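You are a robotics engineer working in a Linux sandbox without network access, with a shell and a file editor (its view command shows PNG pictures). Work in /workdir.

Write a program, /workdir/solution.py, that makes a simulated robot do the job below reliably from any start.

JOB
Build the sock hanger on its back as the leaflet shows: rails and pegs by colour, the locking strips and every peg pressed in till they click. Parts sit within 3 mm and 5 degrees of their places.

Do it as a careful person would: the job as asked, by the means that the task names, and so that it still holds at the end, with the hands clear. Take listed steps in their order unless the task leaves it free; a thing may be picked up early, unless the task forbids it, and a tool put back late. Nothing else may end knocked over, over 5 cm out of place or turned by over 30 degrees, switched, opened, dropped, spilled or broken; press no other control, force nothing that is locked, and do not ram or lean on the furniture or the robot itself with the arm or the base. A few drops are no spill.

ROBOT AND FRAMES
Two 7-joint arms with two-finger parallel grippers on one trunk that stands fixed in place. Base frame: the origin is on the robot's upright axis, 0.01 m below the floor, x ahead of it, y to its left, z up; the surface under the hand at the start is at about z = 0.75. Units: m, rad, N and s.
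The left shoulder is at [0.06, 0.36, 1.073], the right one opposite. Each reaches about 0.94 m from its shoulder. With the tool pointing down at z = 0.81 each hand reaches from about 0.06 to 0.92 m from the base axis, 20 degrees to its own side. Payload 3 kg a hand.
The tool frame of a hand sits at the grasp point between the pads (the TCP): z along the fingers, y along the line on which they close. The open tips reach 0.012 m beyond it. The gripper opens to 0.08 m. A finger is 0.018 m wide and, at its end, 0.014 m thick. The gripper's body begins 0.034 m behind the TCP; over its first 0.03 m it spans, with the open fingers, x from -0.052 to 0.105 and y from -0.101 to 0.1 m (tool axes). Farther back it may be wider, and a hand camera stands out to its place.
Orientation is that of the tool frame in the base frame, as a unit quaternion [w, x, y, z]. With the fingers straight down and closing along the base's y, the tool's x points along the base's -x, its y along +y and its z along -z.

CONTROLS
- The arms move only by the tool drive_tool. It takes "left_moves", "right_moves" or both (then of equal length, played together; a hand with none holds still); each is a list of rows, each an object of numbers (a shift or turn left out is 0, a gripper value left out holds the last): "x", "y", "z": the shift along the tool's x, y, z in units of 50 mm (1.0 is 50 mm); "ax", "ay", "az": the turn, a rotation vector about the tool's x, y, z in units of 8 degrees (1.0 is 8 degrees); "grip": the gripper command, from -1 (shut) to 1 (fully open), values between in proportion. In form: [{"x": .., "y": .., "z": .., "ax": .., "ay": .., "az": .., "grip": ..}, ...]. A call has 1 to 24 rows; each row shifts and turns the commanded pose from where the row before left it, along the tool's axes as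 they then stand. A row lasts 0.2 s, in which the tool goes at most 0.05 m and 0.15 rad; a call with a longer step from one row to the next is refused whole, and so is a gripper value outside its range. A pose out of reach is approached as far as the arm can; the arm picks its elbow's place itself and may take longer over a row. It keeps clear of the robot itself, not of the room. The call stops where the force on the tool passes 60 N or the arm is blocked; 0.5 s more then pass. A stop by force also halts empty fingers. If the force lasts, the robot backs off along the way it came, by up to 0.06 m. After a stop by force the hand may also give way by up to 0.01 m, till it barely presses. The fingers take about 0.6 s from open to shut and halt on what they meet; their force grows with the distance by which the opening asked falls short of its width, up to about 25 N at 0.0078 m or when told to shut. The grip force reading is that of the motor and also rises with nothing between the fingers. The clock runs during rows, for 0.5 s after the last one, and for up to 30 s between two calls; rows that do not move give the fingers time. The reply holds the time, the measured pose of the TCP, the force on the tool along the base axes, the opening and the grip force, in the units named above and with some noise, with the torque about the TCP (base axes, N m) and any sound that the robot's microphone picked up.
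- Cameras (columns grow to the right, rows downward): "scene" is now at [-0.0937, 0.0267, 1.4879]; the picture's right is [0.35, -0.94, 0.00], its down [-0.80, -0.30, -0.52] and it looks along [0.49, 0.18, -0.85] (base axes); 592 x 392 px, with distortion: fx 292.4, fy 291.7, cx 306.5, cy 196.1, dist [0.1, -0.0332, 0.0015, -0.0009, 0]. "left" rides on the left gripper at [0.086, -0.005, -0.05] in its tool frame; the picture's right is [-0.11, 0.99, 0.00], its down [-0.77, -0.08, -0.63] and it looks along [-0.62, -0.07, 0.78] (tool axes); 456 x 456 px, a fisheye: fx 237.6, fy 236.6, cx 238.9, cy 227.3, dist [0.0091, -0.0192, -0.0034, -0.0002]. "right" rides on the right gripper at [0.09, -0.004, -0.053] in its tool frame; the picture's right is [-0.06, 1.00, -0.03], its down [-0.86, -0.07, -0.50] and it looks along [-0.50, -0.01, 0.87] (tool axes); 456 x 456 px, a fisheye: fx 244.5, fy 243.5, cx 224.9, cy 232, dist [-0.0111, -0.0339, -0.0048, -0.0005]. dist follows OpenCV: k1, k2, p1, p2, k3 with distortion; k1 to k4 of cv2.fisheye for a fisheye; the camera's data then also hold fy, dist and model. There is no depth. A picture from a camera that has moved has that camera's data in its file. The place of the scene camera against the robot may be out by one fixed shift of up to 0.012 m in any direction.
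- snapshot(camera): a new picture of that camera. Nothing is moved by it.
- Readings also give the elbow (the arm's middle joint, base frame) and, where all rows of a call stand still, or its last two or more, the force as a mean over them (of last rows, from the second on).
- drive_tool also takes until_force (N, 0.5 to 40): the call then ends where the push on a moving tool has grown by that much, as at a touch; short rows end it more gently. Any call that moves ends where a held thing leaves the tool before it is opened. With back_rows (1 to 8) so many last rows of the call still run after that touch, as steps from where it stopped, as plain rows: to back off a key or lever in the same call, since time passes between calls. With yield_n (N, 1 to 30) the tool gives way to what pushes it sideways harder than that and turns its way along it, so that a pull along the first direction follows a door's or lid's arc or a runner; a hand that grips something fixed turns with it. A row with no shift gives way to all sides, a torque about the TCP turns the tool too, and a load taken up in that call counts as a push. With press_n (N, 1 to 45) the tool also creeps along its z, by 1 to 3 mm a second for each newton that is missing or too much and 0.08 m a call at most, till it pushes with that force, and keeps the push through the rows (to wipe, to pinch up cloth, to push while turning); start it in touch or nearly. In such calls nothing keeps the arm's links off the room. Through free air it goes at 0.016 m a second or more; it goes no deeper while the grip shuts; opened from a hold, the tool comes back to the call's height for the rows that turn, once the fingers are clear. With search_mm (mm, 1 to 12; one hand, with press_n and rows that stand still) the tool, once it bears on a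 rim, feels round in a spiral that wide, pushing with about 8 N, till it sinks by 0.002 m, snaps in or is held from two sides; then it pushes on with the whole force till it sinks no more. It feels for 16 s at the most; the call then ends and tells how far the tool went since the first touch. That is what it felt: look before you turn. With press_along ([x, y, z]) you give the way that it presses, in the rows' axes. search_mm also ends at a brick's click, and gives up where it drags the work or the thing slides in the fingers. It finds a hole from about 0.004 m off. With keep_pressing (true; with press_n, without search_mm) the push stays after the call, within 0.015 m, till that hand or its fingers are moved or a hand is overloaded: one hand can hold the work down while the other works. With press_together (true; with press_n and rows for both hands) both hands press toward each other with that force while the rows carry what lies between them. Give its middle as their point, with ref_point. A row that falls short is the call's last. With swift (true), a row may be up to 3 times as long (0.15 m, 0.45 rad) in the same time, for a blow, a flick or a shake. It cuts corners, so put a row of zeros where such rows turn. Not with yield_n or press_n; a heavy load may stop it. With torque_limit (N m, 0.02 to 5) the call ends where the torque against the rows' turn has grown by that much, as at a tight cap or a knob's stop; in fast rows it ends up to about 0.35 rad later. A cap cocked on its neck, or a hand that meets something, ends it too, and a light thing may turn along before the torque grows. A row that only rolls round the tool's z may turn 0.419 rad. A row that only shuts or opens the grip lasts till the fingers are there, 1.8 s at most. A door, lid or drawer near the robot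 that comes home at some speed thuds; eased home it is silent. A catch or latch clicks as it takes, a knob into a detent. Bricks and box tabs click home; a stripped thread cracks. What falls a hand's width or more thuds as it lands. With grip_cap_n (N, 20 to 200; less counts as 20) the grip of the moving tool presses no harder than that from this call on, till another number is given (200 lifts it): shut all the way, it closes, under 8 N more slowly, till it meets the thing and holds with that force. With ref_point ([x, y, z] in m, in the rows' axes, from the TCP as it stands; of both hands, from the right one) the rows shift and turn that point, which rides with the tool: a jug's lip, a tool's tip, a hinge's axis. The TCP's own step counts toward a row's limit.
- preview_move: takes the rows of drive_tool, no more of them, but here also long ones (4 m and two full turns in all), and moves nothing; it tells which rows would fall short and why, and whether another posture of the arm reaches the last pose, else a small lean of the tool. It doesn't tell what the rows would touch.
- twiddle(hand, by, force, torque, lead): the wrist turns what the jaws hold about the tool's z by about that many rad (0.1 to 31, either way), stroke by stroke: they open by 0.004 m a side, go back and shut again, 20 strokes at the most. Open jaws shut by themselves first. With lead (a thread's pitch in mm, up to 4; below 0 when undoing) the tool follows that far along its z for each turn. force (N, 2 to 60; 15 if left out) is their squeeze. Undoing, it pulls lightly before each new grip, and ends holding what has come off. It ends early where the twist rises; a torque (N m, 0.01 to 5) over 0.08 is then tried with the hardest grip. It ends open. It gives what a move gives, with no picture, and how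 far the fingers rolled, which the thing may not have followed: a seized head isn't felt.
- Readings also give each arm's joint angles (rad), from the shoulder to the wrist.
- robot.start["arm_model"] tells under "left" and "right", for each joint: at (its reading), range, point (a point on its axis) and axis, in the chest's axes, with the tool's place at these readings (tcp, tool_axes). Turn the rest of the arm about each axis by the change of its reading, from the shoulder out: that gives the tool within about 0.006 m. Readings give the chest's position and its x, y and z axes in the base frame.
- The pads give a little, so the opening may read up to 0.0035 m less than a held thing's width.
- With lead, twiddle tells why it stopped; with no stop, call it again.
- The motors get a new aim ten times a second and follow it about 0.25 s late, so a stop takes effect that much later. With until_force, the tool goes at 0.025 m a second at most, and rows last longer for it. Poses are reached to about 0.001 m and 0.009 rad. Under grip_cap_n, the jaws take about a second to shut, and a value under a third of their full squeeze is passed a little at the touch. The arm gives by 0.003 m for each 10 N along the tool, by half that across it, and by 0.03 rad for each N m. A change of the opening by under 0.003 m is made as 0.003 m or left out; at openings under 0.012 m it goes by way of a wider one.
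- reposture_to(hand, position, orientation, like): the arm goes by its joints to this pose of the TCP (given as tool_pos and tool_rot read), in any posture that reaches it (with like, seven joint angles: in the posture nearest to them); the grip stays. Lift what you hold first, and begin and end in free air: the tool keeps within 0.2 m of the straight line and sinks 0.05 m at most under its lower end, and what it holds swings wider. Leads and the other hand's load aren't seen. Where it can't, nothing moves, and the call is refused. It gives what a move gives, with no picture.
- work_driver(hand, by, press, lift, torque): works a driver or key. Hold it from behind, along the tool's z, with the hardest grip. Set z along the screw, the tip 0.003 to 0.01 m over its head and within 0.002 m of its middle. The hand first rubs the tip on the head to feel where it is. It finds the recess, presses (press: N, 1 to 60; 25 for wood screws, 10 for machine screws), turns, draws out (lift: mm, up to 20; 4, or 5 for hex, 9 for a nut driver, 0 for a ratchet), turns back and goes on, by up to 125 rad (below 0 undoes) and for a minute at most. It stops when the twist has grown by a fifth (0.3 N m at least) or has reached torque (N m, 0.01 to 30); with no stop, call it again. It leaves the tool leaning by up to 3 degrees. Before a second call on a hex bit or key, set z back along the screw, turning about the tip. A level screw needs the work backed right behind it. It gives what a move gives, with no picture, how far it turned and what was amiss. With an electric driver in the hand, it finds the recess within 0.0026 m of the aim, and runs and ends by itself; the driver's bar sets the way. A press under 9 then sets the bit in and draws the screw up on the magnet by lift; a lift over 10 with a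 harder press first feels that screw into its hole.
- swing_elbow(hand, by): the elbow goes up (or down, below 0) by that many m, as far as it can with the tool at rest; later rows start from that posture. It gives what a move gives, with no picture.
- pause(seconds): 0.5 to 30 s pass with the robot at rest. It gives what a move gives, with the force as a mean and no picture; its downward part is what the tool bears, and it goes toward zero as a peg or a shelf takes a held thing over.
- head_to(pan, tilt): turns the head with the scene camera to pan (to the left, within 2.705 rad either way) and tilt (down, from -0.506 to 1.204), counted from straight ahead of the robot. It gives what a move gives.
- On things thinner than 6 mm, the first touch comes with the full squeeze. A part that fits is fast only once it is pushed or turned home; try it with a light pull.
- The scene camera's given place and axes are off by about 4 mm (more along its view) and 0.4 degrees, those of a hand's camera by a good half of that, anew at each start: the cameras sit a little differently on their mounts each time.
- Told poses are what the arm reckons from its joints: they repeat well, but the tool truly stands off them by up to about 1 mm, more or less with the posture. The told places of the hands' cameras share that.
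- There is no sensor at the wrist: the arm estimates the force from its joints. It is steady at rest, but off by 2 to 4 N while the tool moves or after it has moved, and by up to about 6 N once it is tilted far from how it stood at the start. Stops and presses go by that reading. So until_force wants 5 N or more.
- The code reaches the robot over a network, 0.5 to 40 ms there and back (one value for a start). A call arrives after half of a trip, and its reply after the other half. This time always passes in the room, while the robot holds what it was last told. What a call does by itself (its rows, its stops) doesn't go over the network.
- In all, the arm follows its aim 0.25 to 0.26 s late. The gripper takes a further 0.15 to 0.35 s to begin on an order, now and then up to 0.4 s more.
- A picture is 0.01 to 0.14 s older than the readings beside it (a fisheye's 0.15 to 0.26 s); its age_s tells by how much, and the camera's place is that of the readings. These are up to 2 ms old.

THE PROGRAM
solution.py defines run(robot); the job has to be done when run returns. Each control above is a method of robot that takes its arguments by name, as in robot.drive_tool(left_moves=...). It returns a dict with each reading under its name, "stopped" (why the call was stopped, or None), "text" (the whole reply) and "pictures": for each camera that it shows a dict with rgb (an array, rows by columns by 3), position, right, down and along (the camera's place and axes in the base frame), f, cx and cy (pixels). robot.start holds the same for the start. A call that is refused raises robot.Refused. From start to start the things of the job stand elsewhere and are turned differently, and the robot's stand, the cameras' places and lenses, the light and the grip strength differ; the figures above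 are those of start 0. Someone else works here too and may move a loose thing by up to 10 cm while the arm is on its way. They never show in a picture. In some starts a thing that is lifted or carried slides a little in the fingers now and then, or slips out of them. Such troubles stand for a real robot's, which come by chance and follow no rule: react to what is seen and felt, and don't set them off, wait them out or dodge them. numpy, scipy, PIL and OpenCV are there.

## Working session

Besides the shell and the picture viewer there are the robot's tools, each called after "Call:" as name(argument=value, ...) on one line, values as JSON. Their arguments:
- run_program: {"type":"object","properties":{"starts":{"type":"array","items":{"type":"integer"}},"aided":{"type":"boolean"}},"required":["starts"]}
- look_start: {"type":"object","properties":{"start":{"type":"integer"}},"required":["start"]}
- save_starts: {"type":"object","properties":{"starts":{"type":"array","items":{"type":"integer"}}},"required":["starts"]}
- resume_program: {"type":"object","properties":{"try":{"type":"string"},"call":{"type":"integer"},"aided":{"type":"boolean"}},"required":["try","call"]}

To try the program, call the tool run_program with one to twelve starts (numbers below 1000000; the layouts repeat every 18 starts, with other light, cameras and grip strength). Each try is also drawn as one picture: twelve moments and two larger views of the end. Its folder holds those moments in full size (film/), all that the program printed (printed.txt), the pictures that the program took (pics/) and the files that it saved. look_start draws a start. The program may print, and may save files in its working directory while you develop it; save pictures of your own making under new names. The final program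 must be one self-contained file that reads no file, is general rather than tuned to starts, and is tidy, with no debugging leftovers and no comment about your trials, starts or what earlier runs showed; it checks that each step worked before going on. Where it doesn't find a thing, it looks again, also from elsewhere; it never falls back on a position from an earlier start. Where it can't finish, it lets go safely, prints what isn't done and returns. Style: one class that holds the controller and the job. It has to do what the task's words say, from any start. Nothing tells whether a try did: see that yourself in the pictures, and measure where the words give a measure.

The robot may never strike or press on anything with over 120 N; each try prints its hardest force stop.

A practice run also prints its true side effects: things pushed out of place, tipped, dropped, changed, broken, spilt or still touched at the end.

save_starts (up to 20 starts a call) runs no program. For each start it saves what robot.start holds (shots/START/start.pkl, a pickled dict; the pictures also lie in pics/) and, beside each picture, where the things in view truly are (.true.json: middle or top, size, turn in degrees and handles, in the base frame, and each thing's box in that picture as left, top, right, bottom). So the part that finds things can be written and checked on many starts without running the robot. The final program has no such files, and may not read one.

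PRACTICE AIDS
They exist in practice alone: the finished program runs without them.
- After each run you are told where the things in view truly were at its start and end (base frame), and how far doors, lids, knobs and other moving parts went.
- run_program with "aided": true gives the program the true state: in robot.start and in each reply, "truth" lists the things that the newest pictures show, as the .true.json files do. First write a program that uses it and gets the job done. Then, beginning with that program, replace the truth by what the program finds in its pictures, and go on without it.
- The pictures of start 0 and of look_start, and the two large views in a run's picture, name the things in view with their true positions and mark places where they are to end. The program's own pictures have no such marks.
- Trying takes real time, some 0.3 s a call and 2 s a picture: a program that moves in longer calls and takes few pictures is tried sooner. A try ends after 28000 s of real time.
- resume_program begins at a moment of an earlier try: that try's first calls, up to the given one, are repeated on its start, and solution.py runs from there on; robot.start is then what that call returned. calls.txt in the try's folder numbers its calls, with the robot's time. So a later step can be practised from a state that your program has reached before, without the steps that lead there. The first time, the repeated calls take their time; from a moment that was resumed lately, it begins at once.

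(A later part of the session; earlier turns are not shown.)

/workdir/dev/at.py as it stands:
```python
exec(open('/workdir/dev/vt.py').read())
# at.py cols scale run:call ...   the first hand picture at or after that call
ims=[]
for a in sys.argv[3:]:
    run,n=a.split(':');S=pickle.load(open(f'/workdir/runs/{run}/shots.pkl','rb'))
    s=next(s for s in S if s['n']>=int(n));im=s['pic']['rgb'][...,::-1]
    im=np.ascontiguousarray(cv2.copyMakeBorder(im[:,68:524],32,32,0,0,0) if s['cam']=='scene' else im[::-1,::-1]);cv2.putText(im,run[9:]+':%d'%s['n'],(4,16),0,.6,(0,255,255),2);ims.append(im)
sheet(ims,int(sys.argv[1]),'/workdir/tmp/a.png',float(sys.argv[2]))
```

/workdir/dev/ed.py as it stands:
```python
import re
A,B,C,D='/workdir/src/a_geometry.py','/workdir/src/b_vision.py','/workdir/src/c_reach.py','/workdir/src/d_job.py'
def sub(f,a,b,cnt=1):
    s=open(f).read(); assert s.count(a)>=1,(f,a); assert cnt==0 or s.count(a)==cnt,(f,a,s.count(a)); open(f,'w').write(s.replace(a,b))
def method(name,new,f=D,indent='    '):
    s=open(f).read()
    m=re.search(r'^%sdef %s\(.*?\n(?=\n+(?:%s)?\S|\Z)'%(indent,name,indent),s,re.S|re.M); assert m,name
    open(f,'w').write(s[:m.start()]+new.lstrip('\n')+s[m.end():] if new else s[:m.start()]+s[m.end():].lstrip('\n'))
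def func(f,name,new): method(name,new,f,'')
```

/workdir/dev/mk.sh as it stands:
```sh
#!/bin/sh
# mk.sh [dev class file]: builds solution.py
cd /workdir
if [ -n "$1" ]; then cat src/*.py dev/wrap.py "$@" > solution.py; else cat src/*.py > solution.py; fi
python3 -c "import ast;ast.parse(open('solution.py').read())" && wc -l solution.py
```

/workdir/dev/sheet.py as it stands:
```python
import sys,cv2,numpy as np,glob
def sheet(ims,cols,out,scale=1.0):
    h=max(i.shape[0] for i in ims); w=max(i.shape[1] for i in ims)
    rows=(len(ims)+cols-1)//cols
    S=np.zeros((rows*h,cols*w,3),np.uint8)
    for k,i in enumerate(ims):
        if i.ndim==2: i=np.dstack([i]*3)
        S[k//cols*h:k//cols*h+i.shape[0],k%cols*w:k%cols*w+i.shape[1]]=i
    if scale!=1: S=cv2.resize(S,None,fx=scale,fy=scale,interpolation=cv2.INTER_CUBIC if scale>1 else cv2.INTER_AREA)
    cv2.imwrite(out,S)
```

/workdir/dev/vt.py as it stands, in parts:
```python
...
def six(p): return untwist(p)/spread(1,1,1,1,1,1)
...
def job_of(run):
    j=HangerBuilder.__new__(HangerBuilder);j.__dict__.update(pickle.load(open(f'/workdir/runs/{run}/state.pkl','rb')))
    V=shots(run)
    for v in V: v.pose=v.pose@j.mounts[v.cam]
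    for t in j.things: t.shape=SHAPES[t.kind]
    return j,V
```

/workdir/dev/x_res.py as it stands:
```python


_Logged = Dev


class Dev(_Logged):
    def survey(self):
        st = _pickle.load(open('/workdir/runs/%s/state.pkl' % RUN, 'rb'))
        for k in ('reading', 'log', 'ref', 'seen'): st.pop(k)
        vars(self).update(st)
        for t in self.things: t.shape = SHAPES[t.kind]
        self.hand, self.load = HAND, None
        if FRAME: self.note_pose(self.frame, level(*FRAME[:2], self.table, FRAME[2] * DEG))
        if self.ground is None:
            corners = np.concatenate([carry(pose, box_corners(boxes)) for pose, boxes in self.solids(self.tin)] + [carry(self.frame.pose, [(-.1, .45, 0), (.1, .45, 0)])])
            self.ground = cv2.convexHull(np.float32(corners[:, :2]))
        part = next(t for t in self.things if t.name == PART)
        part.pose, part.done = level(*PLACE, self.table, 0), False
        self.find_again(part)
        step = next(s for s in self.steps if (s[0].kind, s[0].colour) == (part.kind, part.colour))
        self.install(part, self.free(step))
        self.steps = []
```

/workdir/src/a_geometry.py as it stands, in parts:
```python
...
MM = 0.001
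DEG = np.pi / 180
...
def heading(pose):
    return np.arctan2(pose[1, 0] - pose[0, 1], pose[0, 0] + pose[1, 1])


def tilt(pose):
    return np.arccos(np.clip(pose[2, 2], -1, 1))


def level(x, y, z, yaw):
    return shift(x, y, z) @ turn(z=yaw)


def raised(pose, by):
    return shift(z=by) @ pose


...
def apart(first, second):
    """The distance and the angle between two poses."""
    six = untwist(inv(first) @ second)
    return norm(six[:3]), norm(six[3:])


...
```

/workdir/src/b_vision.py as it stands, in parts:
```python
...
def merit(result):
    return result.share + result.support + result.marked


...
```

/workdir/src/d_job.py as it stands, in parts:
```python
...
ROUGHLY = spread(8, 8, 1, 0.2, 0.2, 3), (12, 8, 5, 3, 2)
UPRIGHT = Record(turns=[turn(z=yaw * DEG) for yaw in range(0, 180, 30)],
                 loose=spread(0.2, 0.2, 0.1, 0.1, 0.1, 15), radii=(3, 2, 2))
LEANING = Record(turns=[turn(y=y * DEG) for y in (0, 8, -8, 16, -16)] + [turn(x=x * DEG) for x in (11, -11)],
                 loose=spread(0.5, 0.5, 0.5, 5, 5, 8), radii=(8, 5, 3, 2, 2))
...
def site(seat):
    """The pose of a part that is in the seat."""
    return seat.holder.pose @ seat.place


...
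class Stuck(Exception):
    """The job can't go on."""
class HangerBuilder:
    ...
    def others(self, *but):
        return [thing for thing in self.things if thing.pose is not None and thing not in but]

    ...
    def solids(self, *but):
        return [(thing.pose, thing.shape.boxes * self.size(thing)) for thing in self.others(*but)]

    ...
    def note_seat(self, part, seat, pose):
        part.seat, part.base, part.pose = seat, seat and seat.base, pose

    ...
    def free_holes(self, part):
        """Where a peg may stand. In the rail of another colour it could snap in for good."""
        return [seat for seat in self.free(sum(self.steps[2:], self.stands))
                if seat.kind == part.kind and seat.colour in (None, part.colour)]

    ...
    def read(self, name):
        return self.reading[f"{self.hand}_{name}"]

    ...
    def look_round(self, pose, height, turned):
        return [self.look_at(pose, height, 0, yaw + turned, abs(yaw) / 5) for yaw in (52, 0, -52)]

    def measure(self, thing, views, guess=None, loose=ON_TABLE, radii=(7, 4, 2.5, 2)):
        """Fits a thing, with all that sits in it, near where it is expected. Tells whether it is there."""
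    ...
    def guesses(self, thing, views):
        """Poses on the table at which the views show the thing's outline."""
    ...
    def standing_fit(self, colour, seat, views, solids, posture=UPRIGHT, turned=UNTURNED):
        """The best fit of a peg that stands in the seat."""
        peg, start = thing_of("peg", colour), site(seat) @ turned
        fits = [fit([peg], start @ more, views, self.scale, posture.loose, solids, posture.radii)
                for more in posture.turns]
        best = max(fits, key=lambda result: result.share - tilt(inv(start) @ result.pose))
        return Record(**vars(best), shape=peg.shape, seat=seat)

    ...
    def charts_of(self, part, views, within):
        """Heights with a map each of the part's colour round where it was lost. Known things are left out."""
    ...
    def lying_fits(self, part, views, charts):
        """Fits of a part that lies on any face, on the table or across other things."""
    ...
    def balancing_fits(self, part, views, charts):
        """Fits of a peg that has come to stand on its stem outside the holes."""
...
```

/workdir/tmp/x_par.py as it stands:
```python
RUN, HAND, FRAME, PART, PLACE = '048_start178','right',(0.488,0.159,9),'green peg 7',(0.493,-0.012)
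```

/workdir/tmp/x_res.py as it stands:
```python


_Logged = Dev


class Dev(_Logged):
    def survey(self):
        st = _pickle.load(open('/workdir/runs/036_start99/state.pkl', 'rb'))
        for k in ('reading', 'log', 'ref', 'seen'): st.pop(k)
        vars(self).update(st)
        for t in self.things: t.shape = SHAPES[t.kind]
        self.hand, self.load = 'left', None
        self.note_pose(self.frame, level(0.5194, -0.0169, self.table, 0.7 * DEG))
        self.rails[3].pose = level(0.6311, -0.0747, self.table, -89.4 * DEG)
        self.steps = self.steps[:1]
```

View /workdir/tmp/a.png

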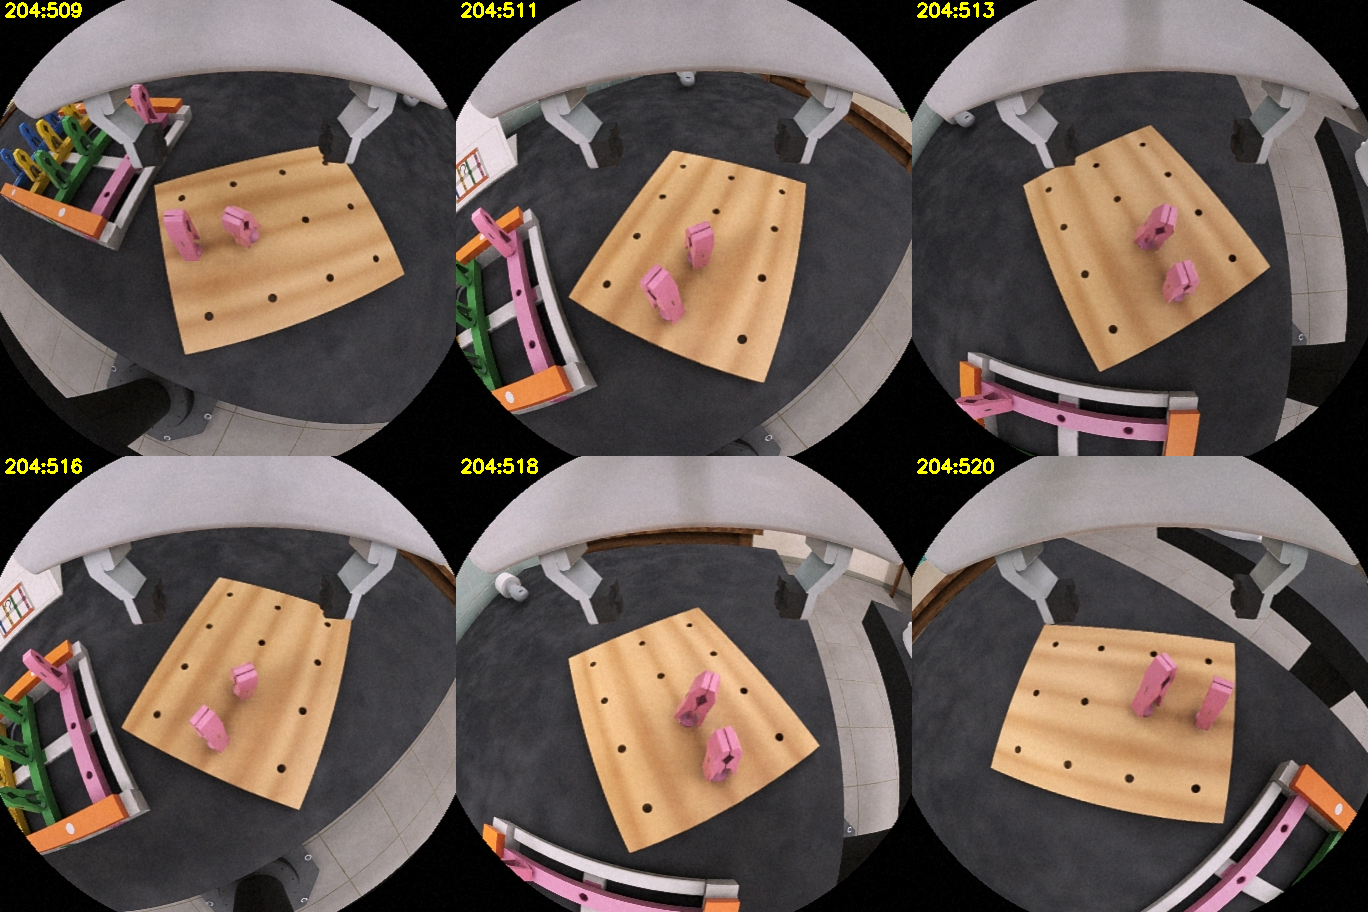

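```bash
cd /workdir && cat dev/vt.py; cat tmp/lf2.py; grep -l "LOST" runs/04[0-9]*/printed.txt runs/05*/printed.txt | wc -l
```

```text
import sys,pickle,json,glob,time
sys.path.insert(0,'/workdir/dev'); sys.path.insert(0,'/workdir/tmp')
from sheet import sheet
for f in sorted(glob.glob('/workdir/src/*.py')): exec(compile(open(f).read(),f,'exec'))
np.set_printoptions(precision=2,suppress=True,linewidth=200)
def six(p): return untwist(p)/spread(1,1,1,1,1,1)
def hand_of(r,h):
    q=r[h+'_tool_rot'];P=shift(*r[h+'_tool_pos']);P[:3,:3]=Rotation.from_quat(q[1:]+q[:1]).as_matrix();return P@TOOL_TO_HAND
def overlay(view,things,scale,k=2,solids=(),flip=True):
    im=cv2.resize(np.clip(view.rgb[...,::-1],0,255).astype(np.uint8),None,fx=k,fy=k,interpolation=cv2.INTER_CUBIC)
    for t,pose in things:
        own=[(pose,t.shape.boxes*scale)] if t.kind=='frame' else []
        P,u,n,kind=usable_edges(view,t.shape.edges,pose,scale,[*own,*solids],t.kind=='rail')
        if not len(P): continue
        off,hit=find_steps(view,t.colour,u,n,kind,2)
        for a,b,o,h in zip(u,n,off,hit):
            p=(a+.5)*k-.5
            col=(0,255,0) if h and abs(o)<.8 else (0,0,255)
            cv2.circle(im,tuple(np.int32(p+.5)),1,col,-1)
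            if h: cv2.line(im,tuple(np.int32(p+.5)),tuple(np.int32(p+.5+b*o*k*5)),(255,0,255),1)
    return np.ascontiguousarray(im[::-1,::-1]) if flip else im
def shots(run):
    S=pickle.load(open(f'/workdir/runs/{run}/shots.pkl','rb'));V=[]
    for s in S:
        c=s['cam'];v=view_of(s['pic'],camera_pose(s['pic']),*(() if c=='scene' else (hand_of(s['reading'],c),s['reading'][c+'_finger_gap'])))
        v.tag,v.cam,v.n,v.truth=s['tag'],c,s['n'],s['truth'];V.append(v)
    return V
def bgr(v):
    im=np.clip(v.rgb[...,::-1],0,255).astype(np.uint8)
    return np.ascontiguousarray(im if v.cam=='scene' else im[::-1,::-1])
def calibrated():
    from truth import truth
    for k,(run,s,q) in pickle.load(open('/workdir/tmp/cal2.pkl','rb')).items():
        V=shots(run)
        for v in V:
            if v.cam!='scene': v.pose=v.pose@q[v.cam].mount
        yield k,s,{h:q[h].pose for h in q},V,truth(k)
def job_of(run):
    j=HangerBuilder.__new__(HangerBuilder);j.__dict__.update(pickle.load(open(f'/workdir/runs/{run}/state.pkl','rb')))
    V=shots(run)
    for v in V: v.pose=v.pose@j.mounts[v.cam]
    for t in j.things: t.shape=SHAPES[t.kind]
    return j,V
exec(open('/workdir/dev/vt.py').read())
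def case(f):
    run,S=pickle.load(open(f,'rb'))
    j=HangerBuilder.__new__(HangerBuilder);j.__dict__.update(pickle.load(open(f'/workdir/runs/{run}/state.pkl','rb')))
    for t in j.things: t.shape=SHAPES[t.kind]
    V=[view_of(s['pic'],camera_pose(s['pic'])@j.mounts[s['cam']],*(() if s['cam']=='scene' else (hand_of(s['reading'],s['cam']),s['reading'][s['cam']+'_finger_gap']))) for s in S]
    part=next(t for t in j.things if t.name==S[0]['tag'][5:]);j.look=lambda c:V[3]
    part.base=None
    j.measure(j.frame,V[:3],None,*ROUGHLY);j.measure(j.block,V[:3])
    T=[t for s in S for t in s['truth'] if t['name'].startswith(part.colour) and 'peg' in t['name'] and t['tilt']>40]
    return j,part,V[:3],T[0] if T else None
if __name__=='__main__':
  for f in sorted(glob.glob('/workdir/tmp/lost/*%s*.pkl'%sys.argv[1])):
    j,part,vs,T=case(f);t0=time.time()
    R=sorted(j.lying_fits(part,vs,.5),key=lambda r:-(merit(r)-min(tilt(r.pose),.1)))
    print(f[-9:-4],'true t',T and T['tilt'],'z %.0f'%((T['centre'][2]-j.table)*1e3) if T else '','%.0fs'%(time.time()-t0))
    for r in R[:int(sys.argv[2])]:
        mid=r.pose@shift(z=r.shape.size[2]/2*j.scale)
        print('    f%d sup %.2f sh %.2f n%d t%.0f'%([s is r.shape for s in LYING['peg']].index(True),r.support,r.share,r.count,tilt(r.pose)/DEG),'err',np.round(carry(inv(mid),T['centre'])*1e3,1) if T else '')
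36
```

```bash
cd /workdir && cat > tmp/h1.py <<'E'
exec(open('/workdir/dev/vt.py').read())
j,V=job_of('053_start204')
part=next(t for t in j.things if t.name=='pink peg 7')
for first in (97,101,105,109,113,117):
    vs=V[first:first+3]
    for v in vs: v.pose=raised(v.pose,-j.height_errors['left'])
    j.measure(j.block,vs)
    hole=min(j.free_holes(part),key=lambda h:norm(site(h)[:2,3]-(.468,-.160)))
    t0=time.time()
    R=[j.standing_fit('pink',hole,vs,j.solids(part),LEANING,t) for t in UPRIGHT.turns]
    U=j.standing_fit('pink',hole,vs,j.solids(part))
    print(first,'%.1fs'%(time.time()-t0),'upright %.2f %.2f'%(U.share,U.support),[('%.2f %.2f t%.0f y%.0f'%(r.share,r.support,tilt(r.pose)/DEG,heading(r.pose)/DEG)) for r in R])
E
python3 tmp/h1.py
```

```text
97 2.3s upright 0.11 0.01 ['0.73 0.61 t16 y-2', '0.52 0.32 t16 y67', '0.52 0.34 t15 y104', '0.65 0.41 t16 y112', '0.72 0.65 t17 y176', '0.74 0.56 t17 y177']
101 2.3s upright 0.06 0.00 ['0.40 0.33 t15 y19', '0.40 0.27 t16 y65', '0.44 0.36 t16 y107', '0.68 0.56 t16 y177', '0.70 0.61 t16 y178', '0.71 0.62 t16 y178']
105 2.3s upright 0.09 0.00 ['0.35 0.21 t14 y57', '0.35 0.27 t14 y71', '0.20 0.10 t5 y104', '0.40 0.26 t14 y160', '0.52 0.35 t16 y170', '0.57 0.34 t16 y173']
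109 2.3s upright 0.09 0.05 ['0.48 0.37 t16 y46', '0.42 0.29 t15 y57', '0.50 0.33 t16 y114', '0.52 0.35 t16 y115', '0.64 0.45 t17 y175', '0.74 0.61 t16 y177']
113 2.3s upright 0.08 0.00 ['0.77 0.62 t17 y-0', '0.62 0.42 t16 y2', '0.45 0.29 t15 y100', '0.44 0.31 t16 y100', '0.76 0.61 t16 y175', '0.75 0.64 t16 y175']
117 2.3s upright 0.07 0.01 ['0.37 0.27 t13 y43', '0.36 0.25 t14 y59', '0.37 0.12 t15 y113', '0.41 0.27 t15 y115', '0.73 0.63 t16 y175', '0.73 0.50 t16 y177']
```

```bash
cd /workdir && python3 - <<'E'
exec(open('dev/ed.py').read())
method('find_again','''    def hole_fits(self, part, views, place):
        """Fits of a peg that stands, upright or aslant, in a hole near the place."""
        for hole, turned in product(self.free_holes(part), UPRIGHT.turns):
            if norm((site(hole) - place)[:2, 3]) < 30 * MM:
                yield self.standing_fit(part.colour, hole, views, self.solids(part), LEANING, turned)

    def find_again(self, part):
        """Looks for a part that isn't where it should be, and for what it may have shifted."""
        self.load = part.base = part.seat = None
        place = part.pose
        for turned, within in ((0, 0.15), (0, 0.15), (25, 0.3), (-25, 0.3), (0, 0.5), (25, 0.5)):
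            views = self.look_round(place, 0.13 if part.kind == "peg" else 0.16, turned)
            for other in self.others(part, self.leaflet, self.tin):
                if not other.base and apart(other.pose, place)[0] < 0.2 and not self.measure(other, views):
                    any(self.measure(other, views, guess, *ROUGHLY) for guess in self.guesses(other, views))
            charts = self.charts_of(part, views, within)
            best = max(*self.lying_fits(part, views, charts[:5]), *self.balancing_fits(part, views, charts[4:]),
                       *self.hole_fits(part, views, place),
                       key=lambda result: merit(result) - min(tilt(result.pose), 0.1) + 0.2 * bool(result.seat))
            if merit(best) > 0.8 and norm((best.pose - place)[:2, 3]) < 60 * MM:
                part.shape = best.shape
                self.note_seat(part, best.seat, best.pose)
                return
            place = best.pose
        raise Stuck(f"the {part.name} is nowhere to be seen")
''')
E
cat > tmp/h2.py <<'E'
exec(open('/workdir/dev/vt.py').read())
j,V=job_of('053_start204')
part=next(t for t in j.things if t.name=='pink peg 7')
other=next(t for t in j.things if t.colour=='pink' and t.kind=='peg' and t.base is j.block)
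# pretend the other (upright) pink peg is the lost one: does the balancing fit win although it is in a hole?
part.pose=level(.468,-.160,j.table+.007,0);part.seat=None
seat=other.seat;other.seat=other.base=None
for first in (97,101,105,109):
    vs=V[first:first+3];j.look=lambda c:V[first+3]
    for v in vs: v.pose=raised(v.pose,-j.height_errors['left'])
    j.measure(j.block,vs)
    ch=j.charts_of(other,vs,.15)
    for name,R in (('bal',list(j.balancing_fits(other,vs,ch[4:]))),('hole',list(j.hole_fits(other,vs,other.pose)))):
        r=max(R,key=merit) if R else None
        print(first,name,r and ('%.2f'%merit(r),six(inv(site(seat))@r.pose)))
E
python3 tmp/h2.py
```

```text
97 bal ('1.67', array([ -0.45,  -0.45,   0.29,  -0.07,   0.01, -13.36]))
97 hole ('1.69', array([ -0.42,  -0.43,   0.15,  -0.06,   0.06, 166.59]))
101 bal ('1.63', array([ -0.26,  -0.46,  -0.21,   0.07,  -0.06, -14.08]))
101 hole ('1.70', array([ -0.16,  -0.38,   0.01,  -0.23,  -0.26, 165.52]))
105 bal ('1.55', array([ -0.52,  -0.64,  -0.15,  -0.02,   0.1 , -14.28]))
105 hole ('1.63', array([ -0.57,  -0.46,  -0.09,   0.21,   0.21, -13.99]))
109 bal ('1.62', array([ -0.51,  -0.33,   0.07,   0.06,  -0.  , -14.38]))
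109 hole ('1.64', array([ -0.41,  -0.18,  -0.09,   0.24,  -0.09, -14.51]))
```

```bash
cd /workdir && echo "RUN, HAND, FRAME, PART, PLACE = '053_start204','left',None,'pink peg 7',(0.480,-0.089)" > tmp/x_par.py
sh dev/mk.sh dev/x_log.py dev/x_res.py tmp/x_par.py
```

```text
1956 solution.py
```

Call:
resume_program(try="053_start204", call=493, aided=true)

```text
start 204: the program ran to its end; ended at 2860 s after 778 calls; force stops 0; side effects: none; picture: runs/054_start204/film.png
truly, at the start (base frame, m): hanger frame middle [0.491, 0.119, 0.764], turned -84.0 degrees; blue rail middle [0.514, 0.431, 0.757], turned -90.0 degrees; yellow rail middle [0.653, 0.047, 0.757], turned -12.0 degrees; green rail middle [0.61, 0.541, 0.757], turned -65.0 degrees; pink rail middle [0.338, 0.134, 0.757], turned 2.0 degrees; blue swivel peg middle [0.504, -0.199, 0.794], turned 37.0 degrees; blue swivel peg middle [0.392, -0.157, 0.794], turned -97.0 degrees; blue swivel peg middle [0.479, -0.082, 0.794], turned -67.0 degrees; yellow swivel peg middle [0.582, -0.201, 0.794], turned -44.0 degrees; yellow swivel peg middle [0.548, -0.161, 0.794], turned 31.0 degrees; yellow swivel peg middle [0.46, -0.237, 0.794], turned -146.0 degrees; green swivel peg middle [0.426, -0.197, 0.794], turned 16.0 degrees; green swivel peg middle [0.495, -0.276, 0.794], turned 124.0 degrees; green swivel peg middle [0.538, -0.239, 0.794], turned -97.0 degrees; pink swivel peg middle [0.513, -0.122, 0.794], turned -64.0 degrees; pink swivel peg middle [0.436, -0.12, 0.794], turned 112.0 degrees
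truly, at the end (base frame, m): hanger frame middle [0.499, 0.271, 0.778], turned -83.0 degrees; blue rail middle [0.484, 0.384, 0.775], turned -83.0 degrees; yellow rail middle [0.493, 0.309, 0.778], turned 97.0 degrees; green rail middle [0.503, 0.234, 0.781], turned -83.0 degrees; pink rail middle [0.512, 0.16, 0.783], turned 97.0 degrees; blue swivel peg middle [0.419, 0.431, 0.766], turned -83.0 degrees; blue swivel peg middle [0.498, 0.45, 0.765], turned 165.0 degrees; blue swivel peg middle [0.541, 0.436, 0.756], turned -176.0 degrees; yellow swivel peg middle [0.536, 0.192, 0.756], turned -125.0 degrees; yellow swivel peg middle [0.523, 0.257, 0.757], turned 71.0 degrees; yellow swivel peg middle [0.448, 0.196, 0.756], turned 60.0 degrees; green swivel peg middle [0.477, 0.236, 0.795], turned 83.0 degrees; green swivel peg middle [0.551, 0.037, 0.756], turned -4.0 degrees; green swivel peg middle [0.556, 0.283, 0.778], turned -11.0 degrees; pink swivel peg middle [0.464, 0.068, 0.756], turned 168.0 degrees; pink swivel peg middle [0.435, -0.123, 0.794], turned 117.0 degrees
Stopped: the white frame is nowhere to be seen. Not put in: pink peg, pink peg.
s1.043 G42 (LOST@0)/1.2: sh0.03/0.0: sh0.00/0.0: sh0.00/2.1: sh0.03/0.0: sh0.00/0.0: sh0.00/5.8: sh0.20/5.8: sh0.20/5.3: sh0.17/7.3: sh0.21/5.1: sh0.19/2.9: sh0.16/2.0:0 sh0.43(face seat t0 z8) pPl{slid@29 -0 -22 t2}s26f-22.1./3.5:0{kick@51 z-16 t0}ls40f-15.7s25s25(down@64)(LOST@68)(face 1 t0 z1)lHf0.1s40s40(down@113)(LOST@117)(face 1 t0 z2)rHf-0.3s40s40(down@154)(LOST@158)(face 0 t0 z0)rHf-2.1s40s40(down@199)(LOST@203)(face 0 t0 z1)rHf-1.0s40s40(down@244)(LOST@248)(face 1 t0 z1)rHf1.2s40s40(down@288)(LOST@292)(face 1 t0 z0)r<OUT@310>(hand over failed@312)(LOST@312)(face 1 t0 z1)rHf-1.8s40s40(down@373)(LOST@377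)(face 1 t0 z1)rHf1.4s40s40(down@417)(LOST@421)(face 0 t0 z1)rHf-1.7s37s37(down@462)(LOST@466)(face 1 t0 z1)lHf2.2s40s40(down@505)(LOST@509)(face 0 t0 z0)r{kick@535 z-3 t1}Hf-3.1s39s39(down@547)(LOST@551)(face 1 t0 z1)lHf1.3s40s40(down@590)(LOST@594)(face 1 t0 z1)rHf1.1s40s40(down@633)(LOST@637)(face 1 t0 z2)rHf-1.8s36s36(down@677)(LOST@681)(face 2 t0 z0){kick@694 z-17 t1}lf-17.3s16s16{slid@712 0 3 t17}^3.3@717./7.8:77?/17.8:77?/25.0:77(LOST@743)/3.3:78 sh0.18/3.7:78 sh0.23/2.7:78 sh0.19/2.7:78 sh0.17/2.6:78 sh0.19/4.8:78 sh0.16(face 1 t8 z7)?[room@750 c30][CART@750<pop@755>(search white frame@759) tilts 5,5,5,5,5,106,107,91,91,89,91,88,91,52,91,
```

```bash
cd /workdir && grep -n "snapshot.*line" runs/054_start204/trace.txt | cut -d: -f2 | cut -c1-40 | tr '\n' ';'; R=054_start204; python3 dev/at.py 4 0.75 $R:2 $R:30 $R:53 $R:104 $R:145 $R:190 $R:696 $R:725 $R:745 $R:747 $R:760 $R:762
```

```text
30 snapshot left #13 line pink peg 7;54 snapshot left #16 line pink peg 7;104 snapshot right #27 line pink peg 7;145 snapshot left #34 line pink peg 7;190 snapshot left #41 line pink peg 7;235 snapshot left #48 line pink peg 7;279 snapshot left #55 line pink peg 7;364 snapshot left #79 line pink peg 7;408 snapshot left #86 line pink peg 7;453 snapshot left #93 line pink peg 7;496 snapshot right #100 line pink peg 7;538 snapshot left #107 line pink peg 7;581 snapshot right #114 line pink peg 7;623 snapshot left #121 line pink peg 7;668 snapshot left #128 line pink peg 7;696 snapshot left #135 line pink peg 7;
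```

View /workdir/tmp/a.png

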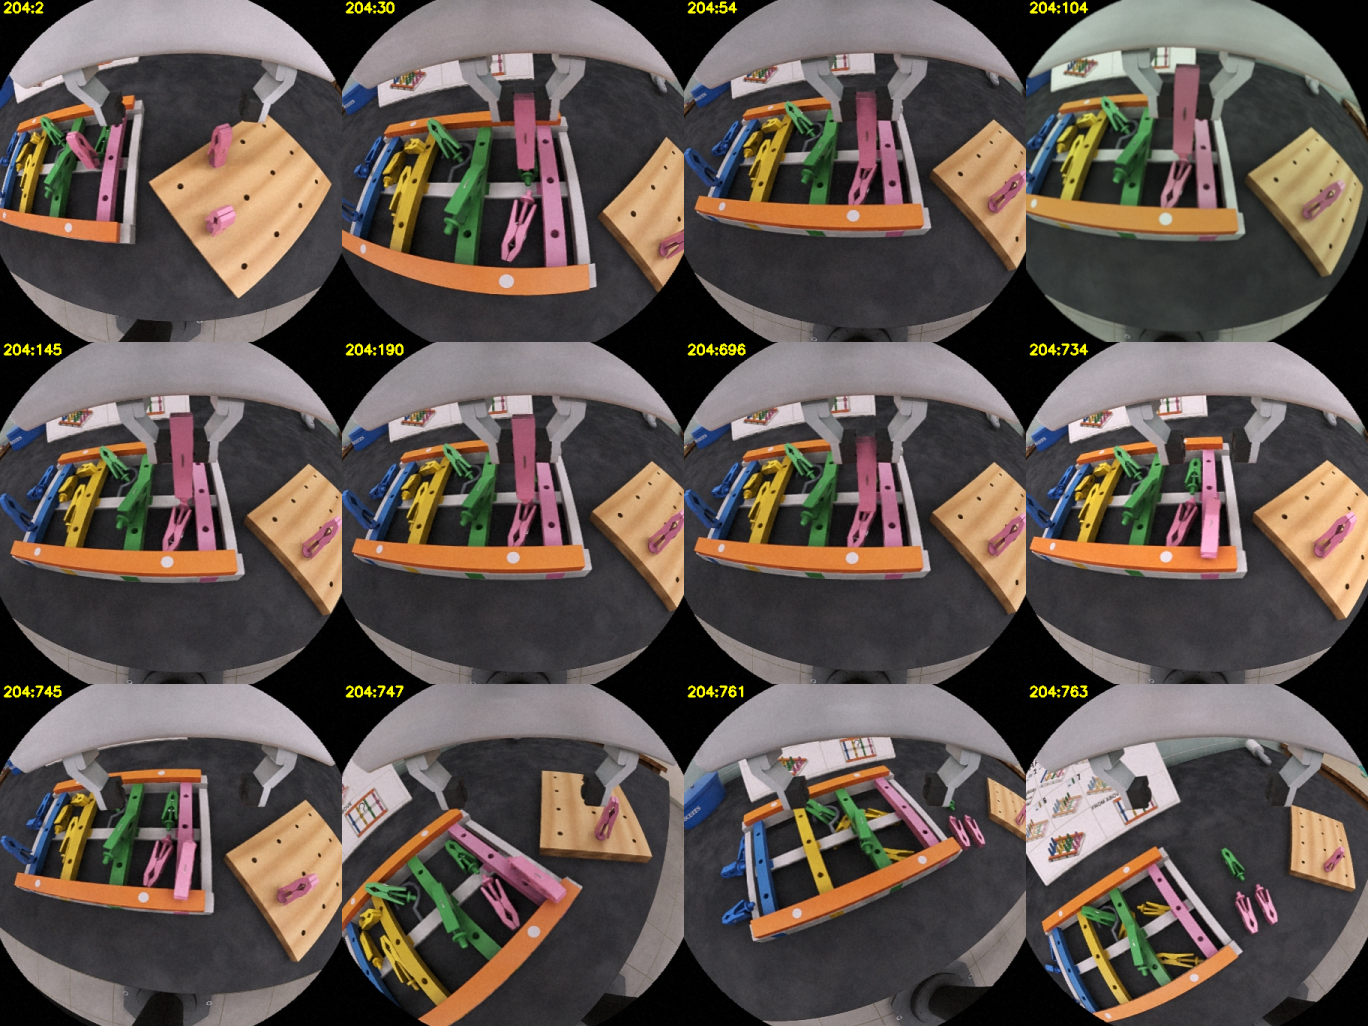

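```bash
cd /workdir && sh dev/mk.sh dev/x_log.py
```

```text
1933 solution.py
```

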